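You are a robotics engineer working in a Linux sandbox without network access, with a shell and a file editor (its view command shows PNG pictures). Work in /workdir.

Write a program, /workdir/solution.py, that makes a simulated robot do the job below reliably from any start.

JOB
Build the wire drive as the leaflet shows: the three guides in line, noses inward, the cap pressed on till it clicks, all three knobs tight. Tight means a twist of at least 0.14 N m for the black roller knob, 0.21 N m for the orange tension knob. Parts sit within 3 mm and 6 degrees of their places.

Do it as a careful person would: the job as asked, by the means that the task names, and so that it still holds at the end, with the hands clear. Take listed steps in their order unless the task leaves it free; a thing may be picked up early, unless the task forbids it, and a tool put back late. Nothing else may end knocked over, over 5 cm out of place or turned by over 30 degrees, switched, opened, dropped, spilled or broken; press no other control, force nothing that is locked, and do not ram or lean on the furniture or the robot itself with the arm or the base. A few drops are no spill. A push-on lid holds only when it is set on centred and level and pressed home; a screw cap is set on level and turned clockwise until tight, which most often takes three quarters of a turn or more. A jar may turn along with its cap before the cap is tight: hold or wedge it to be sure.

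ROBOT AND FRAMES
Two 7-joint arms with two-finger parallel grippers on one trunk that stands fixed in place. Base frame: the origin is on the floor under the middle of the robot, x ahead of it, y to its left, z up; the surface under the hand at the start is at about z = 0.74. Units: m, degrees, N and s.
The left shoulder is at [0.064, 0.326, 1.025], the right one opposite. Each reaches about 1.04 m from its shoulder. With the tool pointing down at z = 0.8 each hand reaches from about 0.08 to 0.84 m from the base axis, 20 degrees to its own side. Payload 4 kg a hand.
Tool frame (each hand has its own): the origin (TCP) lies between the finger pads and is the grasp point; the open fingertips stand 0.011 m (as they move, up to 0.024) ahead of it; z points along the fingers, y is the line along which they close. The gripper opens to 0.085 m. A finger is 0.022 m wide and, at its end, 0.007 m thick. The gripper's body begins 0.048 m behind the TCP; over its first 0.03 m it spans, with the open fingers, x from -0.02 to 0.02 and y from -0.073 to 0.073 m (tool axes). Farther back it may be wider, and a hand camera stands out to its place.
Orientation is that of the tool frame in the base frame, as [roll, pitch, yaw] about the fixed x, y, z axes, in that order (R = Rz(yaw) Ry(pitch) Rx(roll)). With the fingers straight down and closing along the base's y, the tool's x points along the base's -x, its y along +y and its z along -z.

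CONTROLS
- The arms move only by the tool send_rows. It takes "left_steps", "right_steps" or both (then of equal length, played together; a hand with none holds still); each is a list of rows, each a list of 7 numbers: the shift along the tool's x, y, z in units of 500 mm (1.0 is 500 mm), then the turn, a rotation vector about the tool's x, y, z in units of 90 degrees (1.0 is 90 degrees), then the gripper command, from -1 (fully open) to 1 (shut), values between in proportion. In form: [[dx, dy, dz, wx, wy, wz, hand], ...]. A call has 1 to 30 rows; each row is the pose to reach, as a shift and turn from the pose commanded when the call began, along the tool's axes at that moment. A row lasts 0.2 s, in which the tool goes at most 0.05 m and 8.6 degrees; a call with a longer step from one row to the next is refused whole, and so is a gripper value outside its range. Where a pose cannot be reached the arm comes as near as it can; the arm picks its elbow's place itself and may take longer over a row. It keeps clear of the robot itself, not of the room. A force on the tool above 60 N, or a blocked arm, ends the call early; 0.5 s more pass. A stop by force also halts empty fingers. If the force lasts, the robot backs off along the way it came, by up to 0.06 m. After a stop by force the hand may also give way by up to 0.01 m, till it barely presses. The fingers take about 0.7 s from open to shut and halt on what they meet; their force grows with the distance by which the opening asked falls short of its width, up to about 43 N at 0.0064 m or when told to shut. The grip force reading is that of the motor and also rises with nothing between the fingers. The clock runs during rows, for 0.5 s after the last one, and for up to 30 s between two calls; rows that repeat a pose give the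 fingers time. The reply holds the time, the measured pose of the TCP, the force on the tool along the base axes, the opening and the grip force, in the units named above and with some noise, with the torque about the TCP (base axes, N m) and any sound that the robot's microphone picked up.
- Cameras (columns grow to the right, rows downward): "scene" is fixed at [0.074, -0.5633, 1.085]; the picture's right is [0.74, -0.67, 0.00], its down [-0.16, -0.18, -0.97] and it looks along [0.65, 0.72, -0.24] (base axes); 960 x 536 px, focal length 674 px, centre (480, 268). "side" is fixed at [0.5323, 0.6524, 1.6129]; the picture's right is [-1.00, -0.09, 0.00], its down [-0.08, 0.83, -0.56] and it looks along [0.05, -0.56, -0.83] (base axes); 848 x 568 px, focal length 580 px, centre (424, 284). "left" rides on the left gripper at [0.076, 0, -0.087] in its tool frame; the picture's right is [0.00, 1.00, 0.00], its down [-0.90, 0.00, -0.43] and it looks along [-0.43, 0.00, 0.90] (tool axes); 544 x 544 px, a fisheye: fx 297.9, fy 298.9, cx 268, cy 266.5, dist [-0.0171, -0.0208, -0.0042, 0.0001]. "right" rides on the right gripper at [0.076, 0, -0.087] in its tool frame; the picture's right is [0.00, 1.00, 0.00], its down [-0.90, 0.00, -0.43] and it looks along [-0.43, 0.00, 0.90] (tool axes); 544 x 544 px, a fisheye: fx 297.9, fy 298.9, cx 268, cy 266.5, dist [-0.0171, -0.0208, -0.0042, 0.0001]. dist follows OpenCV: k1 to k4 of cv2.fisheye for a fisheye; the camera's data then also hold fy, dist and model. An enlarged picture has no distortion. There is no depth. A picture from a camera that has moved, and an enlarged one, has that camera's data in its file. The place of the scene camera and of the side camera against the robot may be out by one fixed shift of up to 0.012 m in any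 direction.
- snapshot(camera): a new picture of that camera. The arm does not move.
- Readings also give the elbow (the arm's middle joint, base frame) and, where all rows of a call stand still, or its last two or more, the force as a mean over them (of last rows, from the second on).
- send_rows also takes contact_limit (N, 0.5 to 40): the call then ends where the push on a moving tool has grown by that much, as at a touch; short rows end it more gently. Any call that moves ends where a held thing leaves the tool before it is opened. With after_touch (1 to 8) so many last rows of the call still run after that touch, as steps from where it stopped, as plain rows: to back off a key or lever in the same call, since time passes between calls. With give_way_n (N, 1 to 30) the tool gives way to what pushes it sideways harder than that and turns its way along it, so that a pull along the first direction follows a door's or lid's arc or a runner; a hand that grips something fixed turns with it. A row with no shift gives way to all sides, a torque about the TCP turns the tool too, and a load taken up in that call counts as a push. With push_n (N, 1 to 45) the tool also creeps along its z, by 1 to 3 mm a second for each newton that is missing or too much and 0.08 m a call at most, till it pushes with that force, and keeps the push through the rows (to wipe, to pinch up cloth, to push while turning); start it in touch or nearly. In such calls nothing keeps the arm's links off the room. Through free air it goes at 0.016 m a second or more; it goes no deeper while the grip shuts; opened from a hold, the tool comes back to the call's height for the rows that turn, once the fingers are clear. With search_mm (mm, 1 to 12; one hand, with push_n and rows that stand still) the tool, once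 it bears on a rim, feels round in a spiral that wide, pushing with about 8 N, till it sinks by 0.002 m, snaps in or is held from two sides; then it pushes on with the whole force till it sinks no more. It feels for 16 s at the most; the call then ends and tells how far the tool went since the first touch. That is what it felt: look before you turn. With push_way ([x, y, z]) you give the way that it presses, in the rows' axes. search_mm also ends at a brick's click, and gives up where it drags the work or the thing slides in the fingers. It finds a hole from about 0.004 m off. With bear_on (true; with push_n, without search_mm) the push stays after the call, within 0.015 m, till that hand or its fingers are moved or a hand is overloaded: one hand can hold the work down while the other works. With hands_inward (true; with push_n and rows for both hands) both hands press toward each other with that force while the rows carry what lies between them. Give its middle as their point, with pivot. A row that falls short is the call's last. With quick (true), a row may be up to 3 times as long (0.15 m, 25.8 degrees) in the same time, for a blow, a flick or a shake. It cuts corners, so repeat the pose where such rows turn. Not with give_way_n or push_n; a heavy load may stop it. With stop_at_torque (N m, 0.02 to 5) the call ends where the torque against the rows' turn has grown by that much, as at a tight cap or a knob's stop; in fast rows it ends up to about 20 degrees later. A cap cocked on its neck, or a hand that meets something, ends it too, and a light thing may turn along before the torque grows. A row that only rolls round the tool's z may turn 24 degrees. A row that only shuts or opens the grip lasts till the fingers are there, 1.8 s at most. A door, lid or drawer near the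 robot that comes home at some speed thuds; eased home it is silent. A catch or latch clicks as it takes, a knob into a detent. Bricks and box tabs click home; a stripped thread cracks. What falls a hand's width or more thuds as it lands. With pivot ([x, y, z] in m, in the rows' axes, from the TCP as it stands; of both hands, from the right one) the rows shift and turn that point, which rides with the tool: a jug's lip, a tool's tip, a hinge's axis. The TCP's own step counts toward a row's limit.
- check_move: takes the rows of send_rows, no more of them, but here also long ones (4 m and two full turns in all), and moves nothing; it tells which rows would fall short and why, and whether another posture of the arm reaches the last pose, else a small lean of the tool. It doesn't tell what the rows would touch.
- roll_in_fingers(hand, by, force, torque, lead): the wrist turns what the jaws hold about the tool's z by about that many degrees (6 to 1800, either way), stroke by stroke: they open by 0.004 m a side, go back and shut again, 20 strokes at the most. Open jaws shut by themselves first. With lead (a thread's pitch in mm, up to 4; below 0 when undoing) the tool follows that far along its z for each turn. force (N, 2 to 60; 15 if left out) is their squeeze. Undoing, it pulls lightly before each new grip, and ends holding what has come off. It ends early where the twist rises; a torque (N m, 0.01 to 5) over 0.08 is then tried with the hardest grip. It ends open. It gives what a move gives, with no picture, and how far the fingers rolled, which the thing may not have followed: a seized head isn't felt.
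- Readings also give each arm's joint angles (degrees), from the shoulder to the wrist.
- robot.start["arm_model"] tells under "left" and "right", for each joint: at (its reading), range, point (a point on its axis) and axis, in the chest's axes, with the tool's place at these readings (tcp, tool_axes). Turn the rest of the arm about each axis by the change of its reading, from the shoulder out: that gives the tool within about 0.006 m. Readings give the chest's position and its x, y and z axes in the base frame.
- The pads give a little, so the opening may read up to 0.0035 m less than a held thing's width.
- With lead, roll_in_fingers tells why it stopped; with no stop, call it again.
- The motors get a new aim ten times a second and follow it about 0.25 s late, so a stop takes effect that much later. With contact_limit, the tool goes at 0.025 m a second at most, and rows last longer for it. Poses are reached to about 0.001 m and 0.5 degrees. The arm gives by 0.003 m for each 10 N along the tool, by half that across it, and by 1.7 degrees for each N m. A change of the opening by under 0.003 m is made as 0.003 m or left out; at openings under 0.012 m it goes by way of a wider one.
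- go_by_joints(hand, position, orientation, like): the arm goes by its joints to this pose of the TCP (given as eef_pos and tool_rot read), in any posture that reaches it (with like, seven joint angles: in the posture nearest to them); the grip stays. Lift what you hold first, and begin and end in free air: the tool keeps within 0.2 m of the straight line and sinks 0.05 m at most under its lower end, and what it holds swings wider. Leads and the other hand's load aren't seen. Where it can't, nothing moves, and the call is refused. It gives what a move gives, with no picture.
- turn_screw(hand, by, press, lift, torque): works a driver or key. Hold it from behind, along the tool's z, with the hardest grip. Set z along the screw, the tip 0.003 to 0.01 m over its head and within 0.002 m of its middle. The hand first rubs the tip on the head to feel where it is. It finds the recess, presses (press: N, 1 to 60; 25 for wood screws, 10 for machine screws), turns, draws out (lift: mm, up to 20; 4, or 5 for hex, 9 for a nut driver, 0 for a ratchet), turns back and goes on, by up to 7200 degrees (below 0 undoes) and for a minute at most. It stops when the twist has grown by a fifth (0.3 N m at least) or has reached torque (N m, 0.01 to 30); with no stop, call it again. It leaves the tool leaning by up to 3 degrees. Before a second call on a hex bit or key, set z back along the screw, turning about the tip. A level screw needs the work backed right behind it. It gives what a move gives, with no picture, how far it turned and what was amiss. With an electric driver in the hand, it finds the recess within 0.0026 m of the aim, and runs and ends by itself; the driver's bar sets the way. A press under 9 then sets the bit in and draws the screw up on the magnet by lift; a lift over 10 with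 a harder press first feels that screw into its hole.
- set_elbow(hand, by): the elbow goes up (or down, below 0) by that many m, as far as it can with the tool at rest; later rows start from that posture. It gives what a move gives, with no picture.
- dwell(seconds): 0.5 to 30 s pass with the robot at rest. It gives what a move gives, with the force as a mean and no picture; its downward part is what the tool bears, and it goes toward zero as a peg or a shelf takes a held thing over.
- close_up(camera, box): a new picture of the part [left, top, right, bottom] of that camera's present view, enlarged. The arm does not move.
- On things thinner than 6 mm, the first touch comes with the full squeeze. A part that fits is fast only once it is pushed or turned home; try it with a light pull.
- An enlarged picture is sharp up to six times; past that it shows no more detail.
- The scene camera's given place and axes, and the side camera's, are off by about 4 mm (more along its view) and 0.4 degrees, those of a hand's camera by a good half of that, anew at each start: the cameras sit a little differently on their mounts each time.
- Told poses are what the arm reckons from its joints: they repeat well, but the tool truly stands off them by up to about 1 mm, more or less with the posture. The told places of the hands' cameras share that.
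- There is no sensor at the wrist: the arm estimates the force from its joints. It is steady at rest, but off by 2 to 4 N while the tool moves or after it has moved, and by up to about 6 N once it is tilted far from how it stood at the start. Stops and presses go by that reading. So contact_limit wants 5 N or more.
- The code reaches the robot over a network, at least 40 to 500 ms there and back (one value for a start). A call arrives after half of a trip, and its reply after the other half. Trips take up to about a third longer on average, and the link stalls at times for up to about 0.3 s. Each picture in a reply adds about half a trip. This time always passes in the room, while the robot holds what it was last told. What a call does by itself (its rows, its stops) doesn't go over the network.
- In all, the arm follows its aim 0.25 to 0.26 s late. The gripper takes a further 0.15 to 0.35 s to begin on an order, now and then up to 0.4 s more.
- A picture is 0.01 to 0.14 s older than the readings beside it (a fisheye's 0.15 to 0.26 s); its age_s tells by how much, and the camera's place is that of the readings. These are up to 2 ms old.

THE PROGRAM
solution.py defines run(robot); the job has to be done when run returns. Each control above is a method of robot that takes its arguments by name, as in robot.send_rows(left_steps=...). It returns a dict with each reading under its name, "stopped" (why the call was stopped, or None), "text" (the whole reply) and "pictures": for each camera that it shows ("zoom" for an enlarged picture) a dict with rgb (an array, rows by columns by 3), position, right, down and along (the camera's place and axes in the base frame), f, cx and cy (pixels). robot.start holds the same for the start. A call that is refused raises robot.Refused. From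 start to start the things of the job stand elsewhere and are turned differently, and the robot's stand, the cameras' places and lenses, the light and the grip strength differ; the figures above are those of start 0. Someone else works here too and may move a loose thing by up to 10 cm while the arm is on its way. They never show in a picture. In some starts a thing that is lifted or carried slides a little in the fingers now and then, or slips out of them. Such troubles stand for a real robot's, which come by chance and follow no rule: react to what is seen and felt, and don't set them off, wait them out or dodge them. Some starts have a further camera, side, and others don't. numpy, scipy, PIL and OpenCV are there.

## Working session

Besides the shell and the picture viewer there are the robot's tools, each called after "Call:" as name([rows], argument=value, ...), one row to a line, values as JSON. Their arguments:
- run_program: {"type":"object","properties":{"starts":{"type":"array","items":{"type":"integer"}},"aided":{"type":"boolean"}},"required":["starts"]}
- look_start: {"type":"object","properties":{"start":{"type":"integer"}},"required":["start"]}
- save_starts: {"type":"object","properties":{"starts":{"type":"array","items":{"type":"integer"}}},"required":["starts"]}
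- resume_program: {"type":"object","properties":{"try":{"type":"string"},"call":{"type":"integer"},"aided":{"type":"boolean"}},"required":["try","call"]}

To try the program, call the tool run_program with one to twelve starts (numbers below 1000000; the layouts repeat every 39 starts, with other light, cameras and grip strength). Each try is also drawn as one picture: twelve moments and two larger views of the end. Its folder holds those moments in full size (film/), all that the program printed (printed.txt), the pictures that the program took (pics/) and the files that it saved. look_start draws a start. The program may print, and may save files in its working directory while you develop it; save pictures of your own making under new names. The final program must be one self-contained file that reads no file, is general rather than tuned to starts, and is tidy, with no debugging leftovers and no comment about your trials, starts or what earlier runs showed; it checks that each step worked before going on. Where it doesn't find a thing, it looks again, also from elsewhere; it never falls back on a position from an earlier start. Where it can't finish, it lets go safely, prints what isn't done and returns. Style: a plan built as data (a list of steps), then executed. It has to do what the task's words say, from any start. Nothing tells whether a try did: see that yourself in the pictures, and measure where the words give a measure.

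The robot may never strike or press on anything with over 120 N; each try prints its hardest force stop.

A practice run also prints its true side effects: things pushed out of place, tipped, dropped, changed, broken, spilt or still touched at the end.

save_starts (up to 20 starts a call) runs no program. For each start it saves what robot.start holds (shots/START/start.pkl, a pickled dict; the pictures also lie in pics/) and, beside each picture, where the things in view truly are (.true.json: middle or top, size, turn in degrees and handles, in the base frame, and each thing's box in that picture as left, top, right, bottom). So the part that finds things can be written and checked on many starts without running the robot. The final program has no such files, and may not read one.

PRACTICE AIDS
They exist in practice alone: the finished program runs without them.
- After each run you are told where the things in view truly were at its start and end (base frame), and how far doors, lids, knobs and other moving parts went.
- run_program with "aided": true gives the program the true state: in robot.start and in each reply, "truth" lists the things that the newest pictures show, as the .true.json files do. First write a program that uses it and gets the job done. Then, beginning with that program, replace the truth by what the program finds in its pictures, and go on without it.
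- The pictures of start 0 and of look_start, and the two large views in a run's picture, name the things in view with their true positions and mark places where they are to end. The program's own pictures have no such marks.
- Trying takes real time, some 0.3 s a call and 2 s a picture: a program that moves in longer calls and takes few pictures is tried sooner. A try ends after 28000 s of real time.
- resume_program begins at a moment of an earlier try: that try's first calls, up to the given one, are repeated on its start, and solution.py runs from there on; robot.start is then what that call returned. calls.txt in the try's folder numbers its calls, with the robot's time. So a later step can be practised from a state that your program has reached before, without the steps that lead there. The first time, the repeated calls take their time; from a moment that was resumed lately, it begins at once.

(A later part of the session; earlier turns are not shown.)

```bash
cd /workdir; cat src/a_head.py src/b_shape.py src/c_parts.py
```

```text
"""Builds the wire drive of the leaflet with two arms and their hand cameras.

Lengths are in mm and angles in degrees. A pose is a 4 x 4 matrix in the robot's base frame, unless its
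name says otherwise. Things are found by fitting the edges of their models to enlarged pictures.
"""
from collections import namedtuple
from copy import copy, deepcopy
from dataclasses import dataclass, replace
from functools import cached_property, lru_cache
from itertools import product

import cv2
import numpy as np
from scipy.optimize import least_squares
from scipy.spatial.transform import Rotation

# ---------------------------------------------------------------- poses


def shift(x=0.0, y=0.0, z=0.0):
    T = np.eye(4)
    T[:3, 3] = x, y, z
    return T


def turn(x=0.0, y=0.0, z=0.0):
    T = np.eye(4)
    T[:3, :3] = Rotation.from_rotvec([x, y, z], degrees=True).as_matrix()
    return T


def inv(T):
    return np.linalg.inv(T)


def apply(T, points):
    return np.asarray(points, float) @ T[:3, :3].T + T[:3, 3]


def nudged(T, d):
    """T shifted by d[:3] and turned about its own origin by d[3:], both along the base axes."""
    N = turn(*d[3:]) @ T
    N[:3, 3] = T[:3, 3] + d[:3]
    return N


def rotvec(T):
    return Rotation.from_matrix(T[:3, :3]).as_rotvec(degrees=True)


def gap(A, B):
    """The nudge that takes A to B."""
    return np.r_[B[:3, 3] - A[:3, 3], rotvec(B @ inv(A))]


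def norm(v):
    return np.linalg.norm(v, axis=-1)


def unit(v):
    return v / (norm(v)[..., None] + 1e-12)


def wrap(angle, period=360.0):
    return (angle + period / 2) % period - period / 2


def heading(T):
    return np.degrees(np.arctan2(T[1, 0], T[0, 0]))


def lean(T):
    return np.degrees(np.arccos(np.clip(T[2, 2], -1, 1)))


def level(T, z):
    """The pose stood upright at that height."""
    return shift(T[0, 3], T[1, 3], z) @ turn(z=heading(T))


def about(point, angle):
    """The turn about the upright line through the point."""
    return shift(*point) @ turn(z=angle) @ shift(*-np.array(point))


def around(T, radius, low, high):
    """The corners of a box in the frame T."""
    return apply(T, list(product((-radius, radius), (-radius, radius), (low, high))))


# ---------------------------------------------------------------- models


class Shape:
    """A thing's edges (point and tangent) and its solids (upright cylinders and boxes), in its own frame."""

    def __init__(self, spacing=1.2):
        self.spacing = spacing
        self.curves, self.cones, self.cylinders, self.boxes, self.stars, self.ribs = [], [], [], [], [], []

    def _line(self, a, b):
        a, b = np.array(a, float), np.array(b, float)
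        n = max(1, int(norm(b - a) / self.spacing))
        along = (np.arange(n)[:, None] + 1.0) / (n + 1)
        return np.c_[a + (b - a) * along, np.tile(unit(b - a), (n, 1))]

    def _circle(self, r, z, x=0.0, y=0.0, lobes=0, depth=0.0):
        n = max(16, int(2 * np.pi * r / self.spacing))
        n = lobes * max(4, n // lobes) if lobes else n
        a = np.arange(n) * 2 * np.pi / n
        r, dr = r - depth * (1 - np.cos(lobes * a)) / 2, -depth * lobes * np.sin(lobes * a) / 2
        c, s = np.cos(a), np.sin(a)
        return np.c_[x + r * c, y + r * s, np.full(n, z), unit(np.c_[dr * c - r * s, dr * s + r * c, np.zeros(n)])]

    def ring(self, r, z, x=0.0, y=0.0):
        self.curves.append(self._circle(r, z, x, y))
        return self

    def bore(self, r, z1, x=0.0, y=0.0):
        return self.ring(r, 0, x, y).ring(r, z1, x, y)

    def outline(self, corners, z):
        for a, b in zip(corners, corners[1:] + corners[:1]):
            self.curves.append(self._line((*a, z), (*b, z)))
        return self

    def rectangle(self, x0, x1, y0, y1, z):
        return self.outline([(x0, y0), (x1, y0), (x1, y1), (x0, y1)], z)

    def lathe(self, profile, x=0.0, y=0.0):
        """A turned part; the profile lists (radius, height) from the bottom up."""
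        for r, z in profile:
            self.ring(r, z, x, y)
        for (r0, z0), (r1, z1) in zip(profile, profile[1:]):
            if z1 > z0:
                self.cylinders.append((x, y, min(r0, r1), z0, z1))
            if z1 > z0 + 2:
                self.cones.append(((x, y, z0), (x, y, z1), r0, r1))
        return self

    def star(self, r, z0, z1, lobes, depth):
        """A gear or a lobed grip."""
        self.curves.append(self._circle(r, z1, lobes=lobes, depth=depth))
        self.cylinders.append((0, 0, r - depth / 2, z0, z1))
        self.stars.append((self.curves[-1], r - depth / 2, z0, z1))
        for x, y in (r * turn(z=360 * k / lobes)[:2, 0] for k in range(lobes)):
            self.ribs.append(self._line((x, y, z0 + 1), (x, y, z1 - 1))[::2])
        return self

    def smoothed(self):
        """A copy with the teeth or lobes evened out."""
        plain = deepcopy(self)
        while plain.stars:
            curve, r, z0, z1 = plain.stars.pop()
            plain.curves = [other for other in plain.curves if other is not curve]
            plain.lathe([(r, z0), (r, z1)])
        return plain

    def block(self, x0, x1, y0, y1, z0, z1):
        self.rectangle(x0, x1, y0, y1, z0).rectangle(x0, x1, y0, y1, z1)
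        self.curves += [self._line((x, y, z0), (x, y, z1)) for x, y in product((x0, x1), (y0, y1))]
        return self.solid(x0, x1, y0, y1, z0, z1)

    def solid(self, *bounds):
        self.boxes.append(bounds)
        return self

    def rod(self, profile, z):
        """A round bar along x at height z; the profile lists (radius, x)."""
        for (r0, x0), (r1, x1) in zip(profile, profile[1:]):
            self.cones.append(((x0, 0, z), (x1, 0, z), r0, r1))
            r = 0.7 * min(r0, r1)
            self.solid(min(x0, x1), max(x0, x1), -r, r, z - r, z + r)
        end = self._circle(profile[-1][0], 0)
        self.curves.append(end[:, [2, 0, 1, 5, 3, 4]] + [profile[-1][1], 0, z, 0, 0, 0])
        return self

    @property
    def points(self):
        return np.vstack(self.curves)[:, :3]

    @property
    def middle(self):
        return self.points.mean(0)

    def edges(self, eye):
        found, cones = list(self.curves), list(self.cones)
        found += [rib for rib in self.ribs if unit(rib[0, :2]) @ unit(eye)[:2] > 0.72]
        for curve, r, z0, z1 in self.stars if unit(eye)[2] < 0.5 else []:
            found.append(curve + (0, 0, z0 - z1, 0, 0, 0))
            cones.append(((0, 0, z0), (0, 0, z1), r, r))
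        for a, b, ra, rb in cones:
            a, b = np.array(a, float), np.array(b, float)
            axis = unit(b - a)
            to_eye = eye - a - axis * ((eye - a) @ axis)
            s = min(ra / (norm(to_eye) + 1e-9), 1.0)
            for side in (-1, 1):
                out = side * np.sqrt(1 - s * s) * np.cross(axis, unit(to_eye)) + s * unit(to_eye)
                found.append(self._line(a + ra * out, b + rb * out))
        return np.vstack(found)

    def hides(self, points, eye, skin=0.15):
        """Which points lie behind this thing's solids, seen from the eye."""
        d = eye - points
        d[abs(d) < 1e-9] = 1e-9
        hidden = np.zeros(len(points), bool)
        for x, y, r, z0, z1 in self.cylinders:
            q = points[:, :2] - (x, y)
            a, b = (d[:, :2] ** 2).sum(1), (q * d[:, :2]).sum(1)
            root = np.sqrt(np.maximum(b * b - a * ((q ** 2).sum(1) - (r - skin) ** 2), 0))
            t0, t1 = np.sort([(z0 + skin - points[:, 2]) / d[:, 2], (z1 - skin - points[:, 2]) / d[:, 2]], axis=0)
            hidden |= np.maximum(np.maximum((-b - root) / a, t0), 0) < np.minimum(np.minimum((root - b) / a, t1), 1)
        for box in self.boxes:
            t0, t1 = np.sort([(np.add(box[0::2], skin) - points) / d, (np.add(box[1::2], -skin) - points) / d], axis=0)
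            hidden |= np.maximum(t0.max(1), 0) < np.minimum(t1.min(1), 1)
        return hidden

    def distance(self, points):
        """How far each point is from the solids (below 0 inside)."""
        best = np.full(len(points), np.inf)
        outs = [np.c_[norm(points[:, :2] - (x, y)) - r, np.maximum(z0 - points[:, 2], points[:, 2] - z1)]
                for x, y, r, z0, z1 in self.cylinders]
        outs += [np.maximum(box[0::2] - points, points - box[1::2]) for box in self.boxes]
        for out in outs:
            best = np.minimum(best, norm(np.maximum(out, 0)) + np.minimum(out.max(1), 0))
        return best


def distances(points, bodies):
    """How far each point is from the nearest of the bodies; a body is a shape and its pose."""
    return np.min([np.full(len(points), np.inf)] + [shape.distance(apply(inv(T), points)) for shape, T in bodies], 0)


# ---------------------------------------------------------------- the kit

TABLE = 740.0
PLATE = 78.0  # the top of the base's plate over the table


def base_shape():
    """The origin is on the plate's top in the middle of the wire's line; x runs with the wire."""
    base = Shape(1.6).rectangle(-94.1, 94.1, -64.1, 68.8, -1.3).rectangle(-70.1, -20.05, -62.2, -50.1, 0)
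    base.solid(-75, 75, -45, 50, -PLATE, -50).solid(-95, 95, -65, 70, -50, -3).solid(-92, 92, -62, 67, -3, 0)
    base.lathe([(3, 0), (3, 12.4), (2, 13.9)]).lathe([(5, 0), (5, 18), (3.8, 19.9)], 0, -36)
    base.lathe([(8, 0), (8, 22.5), (3.9, 22.5), (3.9, 36.8), (3, 38.5)], 0, 52)
    for side in (-1, 1):
        for y in (-52.2, 56.9):
            base.ring(5.55, 0.15, side * 80, y).solid(side * 80 - 10, side * 80 + 10, y - 10, y + 10, -PLATE, -50)
        base.lathe([(5, 0), (5, 20.6), (3.8, 22.5), (3, 22.5), (3, 28), (2, 29.5)], side * 30, -20)
        base.lathe([(4, 0), (4, 29.7), (2.8, 31.5)], side * 30, 20)
        x = side * 72
        base.rectangle(x - 10.3, x + 10.3, -12.2, 12.2, 8.4).rectangle(x - 7.4, x + 7.4, -9.45, 9.45, 8.4)
        base.solid(x - 10.3, x + 10.3, -12.2, 12.2, 0, 8.4)
    return base


def end_guide_shape():
    return Shape().block(-6.75, 6.75, -8.8, 8.8, 0.3, 31.9).rod([(4, 7), (4, 17), (1.8, 26)], 16)


def bridge_shape():
    corners = [(-42, -11), (42, -11), (42, 11), (12, 11), (12, 44), (-12, 44), (-12, 11), (-42, 11)]
    bridge = Shape().outline(corners, 0).outline(corners, 8).solid(-42, 42, -11, 11, 0, 8).solid(-12, 12, 0, 44, 0, 8)
    return bridge.bore(4.6, 8, -30, 0).bore(4.6, 8, 30, 0).bore(4.6, 8, 0, 32).block(-16.6, 16.6, -5.2, 5.2, 8, 19.7)


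@dataclass(frozen=True)
class Grip:
    """Where the pads may bear on a part."""
    heading: float  # of the line of closing, in the part's frame
    width: float
    low: float  # the strip on which they bear reaches from this height
    high: float  # to this one
    x: float = 0.0
    y: float = 0.0
    axial: bool = False  # the line of closing is the part's axis instead, and the strip runs outward

    @property
    def frame(self):
        """The frame with y along the line of closing and z along the strip."""
        return shift(z=self.width / 2) @ turn(x=90) if self.axial else shift(self.x, self.y) @ turn(z=self.heading + 90)


def pinch(thickness, inner, outer):
    return Grip(0, thickness, inner, outer, axial=True)


@dataclass(eq=False)
class Kind:
    name: str
    colour: tuple  # the log of red and of blue over green
    radius: float
    height: float
    folds: int  # it looks the same after a turn of 360 / folds degrees (0: after any turn)
    shape: Shape
    grips: list  # the best first
    spare_grips: list  # further ones, for a part that has fallen
    reversible: bool = False  # it is the same upside down

    @cached_property
    def plain(self):
        return self.shape.smoothed()

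    @property
    def centre(self):
        return np.r_[self.shape.middle[:2], self.height / 2]

    @property
    def outline(self):
        """About the most that it covers of a picture, as an area."""
        return 4 * self.radius * max(self.radius, self.height)

    def righted(self, pose):
        """Of the poses in which it looks the same, the more upright."""
        return pose @ shift(z=self.height) @ turn(x=180) if self.reversible and lean(pose) > 90 else pose

    def squared(self, pose):
        """A lying round part's pose, spun a little so that some of its grips close on a level line."""
        spin = np.degrees(np.arctan2(-pose[2, 0], pose[2, 1]))
        if self.folds == 1 or abs(pose[2, 2]) > 0.5:
            return pose
        return pose @ turn(z=wrap(spin, 15) if self.folds else spin)

    @property
    def likenesses(self):
        folds = self.folds or 36
        return [turn(z=360 * k / folds) for k in range(folds)]


BASE = base_shape()
UNDER_PLATE = Shape().solid(-95, 95, -65, 70, -PLATE, -3)  # from here nothing can be lifted straight up
PINION = Kind(
    "brass pinion", (0.3, -0.9), 14, 10, 28,
    Shape().bore(5.3, 10).star(14.3, 0, 10, 28, 1.8),
    [Grip(0, 27, 2.5, 10)], [Grip(0, 27, 0, 7.5), pinch(10, 6, 14)], reversible=True)
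CENTRE_GUIDE = Kind(
    "white centre guide", (0.1, -0.2), 8, 30, 2,
    Shape().ring(3.5, 0).lathe([(7, 0), (7, 29.3)]).rod([(2, 7), (2, 10.4)], 16.3).rod([(2, -7), (2, -10.4)], 16.3),
    [Grip(90, 14, 13, 29), Grip(60, 14, 13, 29), Grip(120, 14, 13, 29), Grip(0, 14, 20.5, 29), Grip(90, 14, 23.5, 29)],
    [Grip(a, 14, *band) for a in range(0, 180, 15) for band in ((0, 12), (20.5, 29))] + [pinch(29.5, -6, 6)])
CAP = Kind(
    "yellow shaft cap", (0.2, -0.9), 9, 16, 0,
    Shape().ring(5.2, 0).ring(8.9, 11.1).lathe([(8.9, 0.7), (8.9, 14.5)]),
    [Grip(0, 18, 4, 14)], [Grip(0, 18, 0, 10)])
DRIVE_GEAR = Kind(
    "black drive gear", (0.05, -0.05), 20, 22, 40,
    Shape().bore(5.3, 22).lathe([(11, 10), (11, 21), (10, 22)]).star(20.6, 0, 10, 40, 1.6),
    [Grip(0, 22, 12.5, 21)], [Grip(0, 40, 0, 10), pinch(10, 12, 20)])
FEED_ROLLER = Kind(
    "grooved feed roller", (0.1, -0.15), 19, 12, 0,
    Shape().ring(11.3, 11.4).bore(12, 12).lathe([(19, 0.5), (19, 11.4), (18.4, 12)]),
    [Grip(0, 38, 2.5, 11)], [Grip(0, 38, 1, 9.5), pinch(12, 12, 19)], reversible=True)
ROLLER_KNOB = Kind(
    "black roller knob", (0.05, -0.05), 13.5, 23, 8,
    Shape().bore(3.3, 23).ring(7.7, 0).lathe([(13.5, 0), (13.5, 2.2), (7.9, 2.2), (7.9, 9)]).star(13.1, 9, 23, 8, 2.3),
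    [Grip(22.5, 25.5, 12, 23)], [Grip(0, 26.5, 8, 18), Grip(22.5, 26.5, 8, 18), Grip(0, 27, 0, 11)])
PRESSURE_ROLLER = Kind(
    "geared pressure roller", (0.1, -0.15), 20, 22, 40,
    Shape().bore(4.3, 21.4).ring(5, 22).lathe([(19, 10), (19, 21.4), (18.4, 22)]).star(20.7, 0, 10, 40, 1.5),
    [Grip(0, 38, 12.5, 21)], [Grip(0, 40, 0, 10), pinch(22, 8, 19)])
INLET_GUIDE = Kind(
    "blue inlet guide", (-0.4, 0.4), 13, 32, 1, end_guide_shape(),
    [Grip(90, 18, 14, 32), Grip(0, 14, 22.5, 32)], [Grip(90, 18, 0, 18), Grip(0, 14, 0, 9.5), pinch(32, -6, 6)],
    reversible=True)
OUTLET_GUIDE = replace(INLET_GUIDE, name="brass outlet guide", colour=(0.25, -0.85))
BRIDGE = Kind(
    "red pressure bridge", (0.8, -0.2), 44, 20, 1, bridge_shape(),
    [Grip(90, 10.5, 10.5, 19), Grip(0, 36, 10.5, 19)],
    [Grip(0, 24, 0, 8, 0, 28), Grip(0, 24, 0, 8, 0, 37), Grip(90, 22, 0, 8, -30, 0), Grip(90, 22, 0, 8, 30, 0)])
TENSION_KNOB = Kind(
    "orange tension knob", (0.8, -0.6), 14.5, 34, 10,
    Shape().bore(4.3, 34).lathe([(8.5, 0), (8.5, 12)]).star(14.6, 12, 34, 10, 2.3),
    [Grip(18, 28.5, 18, 34)], [Grip(0, 28.5, 12, 26), Grip(18, 28.5, 12, 26), Grip(0, 17, 0, 9)])

NOZZLES = np.array([(x, 0, 16.3) for x in (-10, -9, -8, 8, 9, 10)])  # the centre guide's brass
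NOZZLE_TOPS = np.vstack([NOZZLES + way for way in ((0, 0, 2), (0, 1.3, 1.4), (0, -1.3, 1.4))])
PITCH = 1.0  # of the knobs' threads


@dataclass(eq=False)
class Place:
    kind: Kind
    seat: np.ndarray  # in the base's frame
    entry: float  # how far over the seat the part meets its post or socket
    rest: float = 0.0  # how far over the seat it stays till it is pressed or screwed home
    tight: float = 0.0  # the twist (N m) at which a knob is tight
    covers: "Place" = None  # a part that cannot be set right any more once this one is on


ON_MOTOR = Place(PINION, shift(0, -36, 0), 20)
IN_MIDDLE = Place(CENTRE_GUIDE, shift(0, 0, 0), 14)
OVER_PINION = Place(CAP, shift(0, -36, 10), 10, 1.5)
GEARS = [Place(DRIVE_GEAR, shift(x, -20, 0), 29.5) for x in (-30, 30)]
FEEDS = [Place(FEED_ROLLER, shift(x, -20, 10), 19.5) for x in (-30, 30)]
KNOBS = [Place(ROLLER_KNOB, shift(x, -20, 22.5), 7, 6, 0.14) for x in (-30, 30)]
PRESSERS = [Place(PRESSURE_ROLLER, shift(x, 20, 0), 31.5) for x in (-30, 30)]
AT_INLET = Place(INLET_GUIDE, shift(-72, 0, 0), 8.5)
AT_OUTLET = Place(OUTLET_GUIDE, shift(72, 0, 0) @ turn(z=180), 8.5)
OVER_PRESSERS = Place(BRIDGE, shift(0, 20, 22.5), 16, covers=IN_MIDDLE)
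OVER_BRIDGE = Place(TENSION_KNOB, shift(0, 52, 30.5), 8, 6, 0.21)

PLAN = [
    ("seat", ON_MOTOR), ("seat", IN_MIDDLE),
    ("seat", OVER_PINION), ("press", OVER_PINION),
    ("seat", GEARS[0]), ("seat", GEARS[1]),
    ("seat", FEEDS[0]), ("seat", FEEDS[1]),
    ("seat", KNOBS[0]), ("screw", KNOBS[0]), ("seat", KNOBS[1]), ("screw", KNOBS[1]),
    ("seat", PRESSERS[0]), ("seat", PRESSERS[1]),
    ("seat", AT_INLET), ("seat", AT_OUTLET),
    ("seat", OVER_PRESSERS),
    ("seat", OVER_BRIDGE), ("screw", OVER_BRIDGE),
]
PLACES = [place for action, place in PLAN if action == "seat"]
KINDS = list(dict.fromkeys(place.kind for place in PLACES))
```

```bash
cd /workdir; cat src/d_view.py src/d_wstray.py
```

```text
# ---------------------------------------------------------------- pictures


def to_pixels(picture, d):
    """Where points, given in the camera's frame, lie in a fisheye or an enlarged picture."""
    if picture.get("model") != "fisheye":
        return d[..., :2] / np.maximum(d[..., 2:], 1) * picture["f"] + (picture["cx"], picture["cy"])
    angle = np.arctan2(norm(d[..., :2]), d[..., 2])
    bent = angle * (1 + sum(k * angle ** (2 * i + 2) for i, k in enumerate(picture["dist"])))
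    return unit(d[..., :2]) * bent[..., None] * (picture["f"], picture["fy"]) + (picture["cx"], picture["cy"])


def doubled(normals):
    return np.c_[normals[:, 0] ** 2 - normals[:, 1] ** 2, 2 * normals[:, 0] * normals[:, 1]]


class View:
    """A hand camera's picture with the poses of the camera (x right, y down, z along the view) and the hand."""

    def __init__(self, picture, tool, mount, opening):
        self.picture, self.tool, self.camera = picture, tool, tool @ mount
        self.hand = hand_shape(opening), tool
        self.size = np.array(picture["rgb"].shape[1::-1])
        self.log = cv2.GaussianBlur(np.log(picture["rgb"].astype(np.float32) + 8), (0, 0), 1.0)
        self.fields = {}

    @cached_property
    def warmth(self):
        return self.log[..., 0] - self.log[..., 2]

    @property
    def eye(self):
        return self.camera[:3, 3]

    def project(self, points, camera=None):
        return to_pixels(self.picture, apply(inv(self.camera if camera is None else camera), points))

    def scale(self, point):
        """Pixels to the mm at that point."""
        return self.picture["f"] / max(apply(inv(self.camera), point)[2], 1)

    def sample(self, image, pixels):
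        """The image's values at a two-dimensional array of pixels."""
        return cv2.remap(image, np.asarray(pixels, np.float32), None, cv2.INTER_LINEAR)

    def field(self, blur):
        """Edge directions as (cos, sin) of twice their angle, with a length of up to 1 for a clear edge."""
        blur = max(1.0, round(blur * 2) / 2)
        if blur not in self.fields:
            soft = cv2.GaussianBlur(self.log, (0, 0), 0.5 * blur)
            gx, gy = (cv2.Sobel(soft, cv2.CV_32F, *d) / 8 for d in ((1, 0), (0, 1)))
            xx, yy, xy = (cv2.GaussianBlur((a * b).sum(2), (0, 0), 0.6 * blur)
                          for a, b in ((gx, gx), (gy, gy), (gx, gy)))
            floor = 4 * np.median(xx + yy) + (0.06 / (1.5 + blur)) ** 2
            self.fields[blur] = np.dstack([xx - yy, 2 * xy]) / (xx + yy + floor)[..., None]
        return self.fields[blur]

    def sees(self, points, bodies):
        """Which points lie in the picture, and behind neither the hand nor the bodies."""
        pixels = self.project(points)
        seen = ((pixels > 4) & (pixels < self.size - 5)).all(-1)
        for shape, T in [*bodies, self.hand]:
            seen[seen] = ~shape.hides(apply(inv(T), points[seen]), apply(inv(T), self.eye))
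        return seen

    def edges(self, shape, T, others, cut=True):
        """The model's edge points that this picture should show, their pixels, and their normals there."""
        eye = apply(inv(T), self.eye)
        edges = shape.edges(eye)
        edges = edges[~shape.hides(edges[:, :3], eye)]
        edges = edges[self.sees(apply(T, edges[:, :3]), others)] if cut else edges
        pixels = self.project(apply(T, edges[:, :3]))
        along = unit(self.project(apply(T, edges[:, :3] + 0.1 * edges[:, 3:])) - pixels)
        return edges[:, :3], pixels, along[:, ::-1] * (1, -1)

    def agreement(self, shape, T, others, blur=0.25):
        """How well the picture shows the model's edges, the inner ones too (up to 1), and how many there are."""
        _, pixels, normals = self.edges(shape, T, others)
        if len(pixels) < 24:
            return 0.0, 0
        values = (self.sample(self.field(blur * self.scale(T[:3, 3])), pixels[None])[0] * doubled(normals)).sum(1)
        inner = values[np.argsort(norm(pixels - pixels.mean(0)))[:len(values) // 6]]
        return min(values.mean(), inner.mean() + 0.3), len(values)

    def snap(self, pixels, normals, reach):
        """How far along its normal the picture's edge lies from each pixel, and a weight for it."""
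        steps = np.arange(-np.ceil(2 * reach) - 2, np.ceil(2 * reach) + 3) / 2
        line = pixels[:, None] + steps[:, None] * normals[:, None]
        aside = (normals[:, ::-1] * (1.3, -1.3))[:, None]
        profile = sum(self.sample(self.log, line + k * aside) for k in (-1, 0, 1)) / 3
        slope = norm(profile[:, 2:] - profile[:, :-2])
        before, here, after = slope[:, :-2], slope[:, 1:-1], slope[:, 2:]
        steps = steps[2:-2]
        merit = ((here > before) & (here >= after)) * np.sqrt(here) * np.exp(-0.5 * (steps / (0.6 * reach)) ** 2)
        best = np.arange(len(pixels)), merit.argmax(1)
        fine = (before - after)[best] / np.minimum((before + after - 2 * here)[best], -1e-9) / 4
        weight = np.clip((here[best] - 0.012) / 0.05, 0, 1) * (merit[best] > 0)
        return steps[best[1]] + np.clip(fine, -0.25, 0.25), weight


def match(view, shape, poses, others, spread, step, axes=((1, 0, 0), (0, 1, 0))):
    """Tries the poses, each shifted over a grid along two axes; gives the one that suits the edges best."""
    line = np.arange(-np.ceil(spread / step), np.ceil(spread / step) + 1) * step
    grid = np.array(list(product(line, line))) @ np.array(axes, float)
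    best = -1.0, poses[0]
    for T in poses:
        points, pixels, normals = view.edges(shape, T, others)
        if len(points) < 12:
            continue
        every = slice(None, None, 1 + len(points) // 400)
        pixels, normals, middle = pixels[every], normals[every], apply(T, points.mean(0))
        field = view.field(0.7 * step * view.scale(middle))
        moved = np.float32(pixels) + np.float32(view.project(middle + grid) - view.project(middle))[:, None]
        scores = view.sample(field, moved).reshape(len(grid), -1) @ np.float32(doubled(normals)).ravel() / len(pixels)
        if scores.max() > best[0]:
            best = scores.max(), shift(*grid[scores.argmax()]) @ T
    return best[1]


def adjust(sights, model, start, sigma, reaches):
    """Least squares on edges. A sight is (view, shape, others); model(x, i) gives the poses of camera and
    thing in sight i. The parameters x are held to their start by sigma."""
    x, sigma = np.array(start, float), np.array(sigma, float)
    for reach in reaches:
        rows, errors, weights = [], [], []
        for i, (view, shape, others) in enumerate(sights):
            view.camera, T = model(x, i)
            points, pixels, normals = view.edges(shape, T, others)
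            if len(points) == 0:
                continue
            scale = view.scale(apply(T, points.mean(0)))
            offsets, weight = view.snap(pixels, normals, max(1.5, reach * scale))
            trials = [model(x + 0.01 * e, i) for e in np.eye(len(x))]
            rows.append(np.array([((view.project(apply(U, points), C) - pixels) * normals).sum(1)
                                  for C, U in trials]).T / (0.01 * scale))
            errors.append(offsets / scale)
            weights.append(weight)
        if not rows:
            break
        J, e, w, dx = np.vstack(rows), np.concatenate(errors), np.concatenate(weights), np.zeros(len(x))
        for _ in range(6):
            W = w / (1 + ((e - J @ dx) / (0.4 * reach)) ** 2) / 0.5 ** 2
            dx = np.linalg.solve(J.T @ (J * W[:, None]) + np.diag(sigma ** -2), J.T @ (W * e) + (start - x) / sigma ** 2)
        x = x + dx
    return x


Fit = namedtuple("Fit", "pose score count")

FLAT = (3, 3, 0.01, 0.01, 0.01, 3)  # how free a thing is that rests on a level surface


def refine(view, shape, T, sigma, others, reaches=(1.2, 0.8, 0.5, 0.4), depth=3.0):
    """The pose near T that fits the picture best. Sigma tells how free each of its six parameters is, and
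    depth how far the camera's place may be out along the line of sight."""
    view, camera = copy(view), view.camera
    sight = unit(apply(T, shape.middle) - view.eye)

    def model(x, _):
        return shift(*-x[6] * sight) @ camera, nudged(T, x[:6])

    view.camera, T = model(adjust([(view, shape, others)], model, np.zeros(7), (*sigma, depth), reaches), 0)
    return Fit(T, *view.agreement(shape, T, others))


def locate(view, kind, guess, others, spread, swing):
    """Finds a resting part within the spread and the swing of a guess."""
    step = 0.6 if kind.folds > 20 else 1.2
    swing = min(swing, 180 / kind.folds) if kind.folds else 0
    n = int(np.radians(swing) * kind.radius / step)
    middle = apply(guess, kind.shape.middle)
    poses = [about(middle, k * swing / (n + 0.5)) @ guess for k in range(-n, n + 1)]
    fit = refine(view, kind.shape, match(view, kind.shape, poses, others, spread, step), FLAT, others)
    return with_nozzles(view, fit.pose, others) if kind is CENTRE_GUIDE else fit


def brassiness(view, T, points):
    """How much warmer than the white centre guide in that pose the picture is at points in its frame."""
    white = np.median(view.sample(view.warmth, view.project(around(T, 3, 24, 28))[None]))
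    return np.clip(view.sample(view.warmth, view.project(apply(T, points))[None])[0] - white, 0, 0.6)


def with_nozzles(view, T, others):
    """The centre guide's fit, turned so that its nozzles lie where the picture shows brass."""
    poses = [T @ turn(z=a) for a in range(-90, 90, 2)]
    evidence = [(brassiness(view, U, NOZZLE_TOPS) - 0.2)
                @ view.sees(apply(U, NOZZLE_TOPS), [(CENTRE_GUIDE.shape, U), *others]) for U in poses]
    evidence = sum(np.roll(evidence, k) for k in range(-2, 3)) / 5
    fit = refine(view, CENTRE_GUIDE.shape, poses[evidence.argmax()], FLAT, others)
    return fit if evidence.max() > 1.5 else Fit(T, 0.0, 0)


def locate_base(view, guess, others, spread, swing):
    if not swing:
        T = match(view, BASE, [guess], others, spread, 0.5)
        return refine(view, BASE, T, (2, 2, 0.01, 0.01, 0.01, 0.3), others, (1.8, 1.2, 0.7, 0.5), 1.0)
    poses = [shift(z=z) @ guess @ turn(z=a) for a in range(-swing, swing + 1) for z in (-4, 0, 4)]
    T = match(view, BASE, poses, others, spread, 1.0)
    return refine(view, BASE, T, (3, 3, 3, 0.4, 0.4, 3), others, (1.8, 1.2, 0.7, 0.5), 0.01)


# ---------------------------------------------------------------- finding a fallen part

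Sighting = namedtuple("Sighting", "score pose")
TILE = 27.0  # half the side of the cubes that are searched
OVER_PLATE = list(product((-72, -24, 24, 72), (-46, 2, 50), (30,)))


def ranked(sightings):
    return sorted(sightings, key=lambda sighting: -sighting.score)


def lattice(low, high, step):
    return np.array(list(product(*(np.arange(a, b + 0.1, step) for a, b in zip(low, high)))))


def attitudes(kind, tilt):
    """The ways in which a part can lie at that tilt, with its centre at the origin."""
    n = max(1, round(24 * np.sin(np.radians(tilt))))
    return [turn(z=360 * k / n) @ turn(y=tilt) @ turn(z=spin) @ shift(*-kind.centre)
            for k, spin in product(range(n), range(0, 360, 15) if kind.folds == 1 else (0,))]


def coloured(views, kind, points):
    """Which points have the part's colour in all views but one."""
    votes = 0
    for view in views:
        log = view.sample(cv2.GaussianBlur(view.log, (0, 0), 3), view.project(points)[None])[0]
        votes += norm(log[:, [0, 2]] - log[:, [1]] - kind.colour) < 0.45
    return votes >= len(views) - 1


def sweep(views, shape, turns, spots, step):
    """Tries each of the turns at all of the spots, in all views at once; gives each turn's best sighting, ranked."""
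    middle, maps, found = spots.mean(0), [], []
    for view in views:
        pace = 0.6 * step * view.scale(middle)
        cells = np.round((view.project(spots) - view.project(middle)) / pace) @ (1, 1j)
        cells, index = np.unique(cells * pace, return_inverse=True)
        maps.append((view, view.field(1.2 * pace), np.float32([cells.real, cells.imag]).T[:, None], index))
    for T in turns:
        sunk = spots[:, 2] + apply(T, shape.points)[:, 2].min() < TABLE - step - 1
        scores = -10.0 * sunk
        for view, field, cells, index in maps:
            _, pixels, normals = view.edges(shape, shift(*middle) @ T, [], cut=False)
            every = slice(None, None, 1 + len(pixels) // 100)
            values = view.sample(field, np.float32(pixels[every]) + cells).reshape(len(cells), -1)
            scores += (values @ np.float32(doubled(normals[every])).ravel())[index] / len(pixels[every])
        found.append(Sighting(scores.max() / len(views), shift(*spots[scores.argmax()]) @ T))
    return ranked(found)


def narrowed(views, kind, T):
    """A finer sweep round a rough pose."""
    centre = apply(T, kind.centre)
    leans = product((-9, -3, 3, 9), (-9, -3, 3, 9), (-6, 0, 6) if kind.folds == 1 else (0,))
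    turns = [shift(*-centre) @ T @ shift(*kind.centre) @ turn(*a) @ shift(*-kind.centre) for a in leans]
    return sweep(views, kind.plain, turns, lattice(centre - 4, centre + 4, 1), 1)[0].pose


def fitted_to(views, shape, T, others, reaches):
    pivot = shift(*shape.middle)

    def model(x, i):
        return views[i].camera, nudged(T @ pivot, x) @ inv(pivot)

    sights = [(view, shape, others) for view in views]
    return model(adjust(sights, model, np.zeros(6), (3, 3, 3, 8, 8, 8), reaches), 0)[1]


def rated(views, kind, T, others):
    scores, counts = np.array([view.agreement(kind.shape, T, others, 0.4) for view in views]).T
    score = scores @ counts / (counts.sum() + 60)
    if kind is CENTRE_GUIDE:  # little else tells its ends apart
        score += 0.5 * np.mean([brassiness(view, T, NOZZLES) for view in views]) - 0.15
    return Sighting(score, T)


def can_rest(kind, T, others):
    """Whether the part in that pose is borne by the table or by other things, and is inside none of them."""
    skin = apply(T, kind.plain.points)
    core, height = 0.8 * skin + 0.2 * apply(T, kind.centre), skin[:, 2].min() - TABLE
    built = [(shape, pose) for shape, pose in others if pose[2, 3] > TABLE + 1]
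    return (height > -5 and min(height, distances(skin, others).min()) < 8 and distances(skin, built).min() > -3.3
            and np.mean(distances(core, others) < 0) < 0.5)


def polished(views, kind, T, others):
    """The sighting near T that fits all views best, let down on the table if it is close to that."""
    T = fitted_to(views, kind.plain, T, others, (1.6, 1.2, 1))
    if kind.folds > 1:
        spins = np.arange(0, 360 / kind.folds, 30 / kind.radius)
        T = ranked(rated(views, kind, T @ turn(z=a), others) for a in spins)[0].pose
    T = fitted_to(views, kind.shape, T, others, (1, 1, 0.7, 0.7, 0.5))
    height = apply(T, kind.plain.points)[:, 2].min() - TABLE
    score = rated(views, kind, T, others).score if can_rest(kind, T, others) else 0.0
    return Sighting(score, shift(z=-height) @ T if height < 5 else T)


def find_fallen(views, kind, middle, others, hints):
    """The best sighting of a part that lies in any attitude in the tile with that middle; hints are likely poses."""
    step = min(max(kind.radius, kind.height / 2) / 6, 4)
    spots = lattice(middle - TILE, middle + TILE, step)
    spots = spots[(distances(spots, [body for body in others if body[0] is not BASE]) > 1) & (spots[:, 2] > TABLE + 3)]
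    if len(spots) == 0 or coloured(views, kind, spots).sum() * step ** 3 < 1500:
        return Sighting(0.0, shift(*middle))
    rough = [T for tilt in range(0, (90 if kind.reversible else 180) + 1, 15)
             for _, T in sweep(views, kind.plain, attitudes(kind, tilt), spots, step)[:3 if tilt == 90 else 1]]
    found = ranked(polished(views, kind, narrowed(views, kind, T), others) for T in rough)
    hints = [T for T in hints if abs(T[:2, 3] - middle[:2]).max() < TILE]
    hints += [narrowed(views, kind, found[0].pose @ shift(z=z) @ turn(y=180)) for z in (9, kind.height)]
    return ranked(found + [polished(views, kind, T, others) for T in hints])[0]
```

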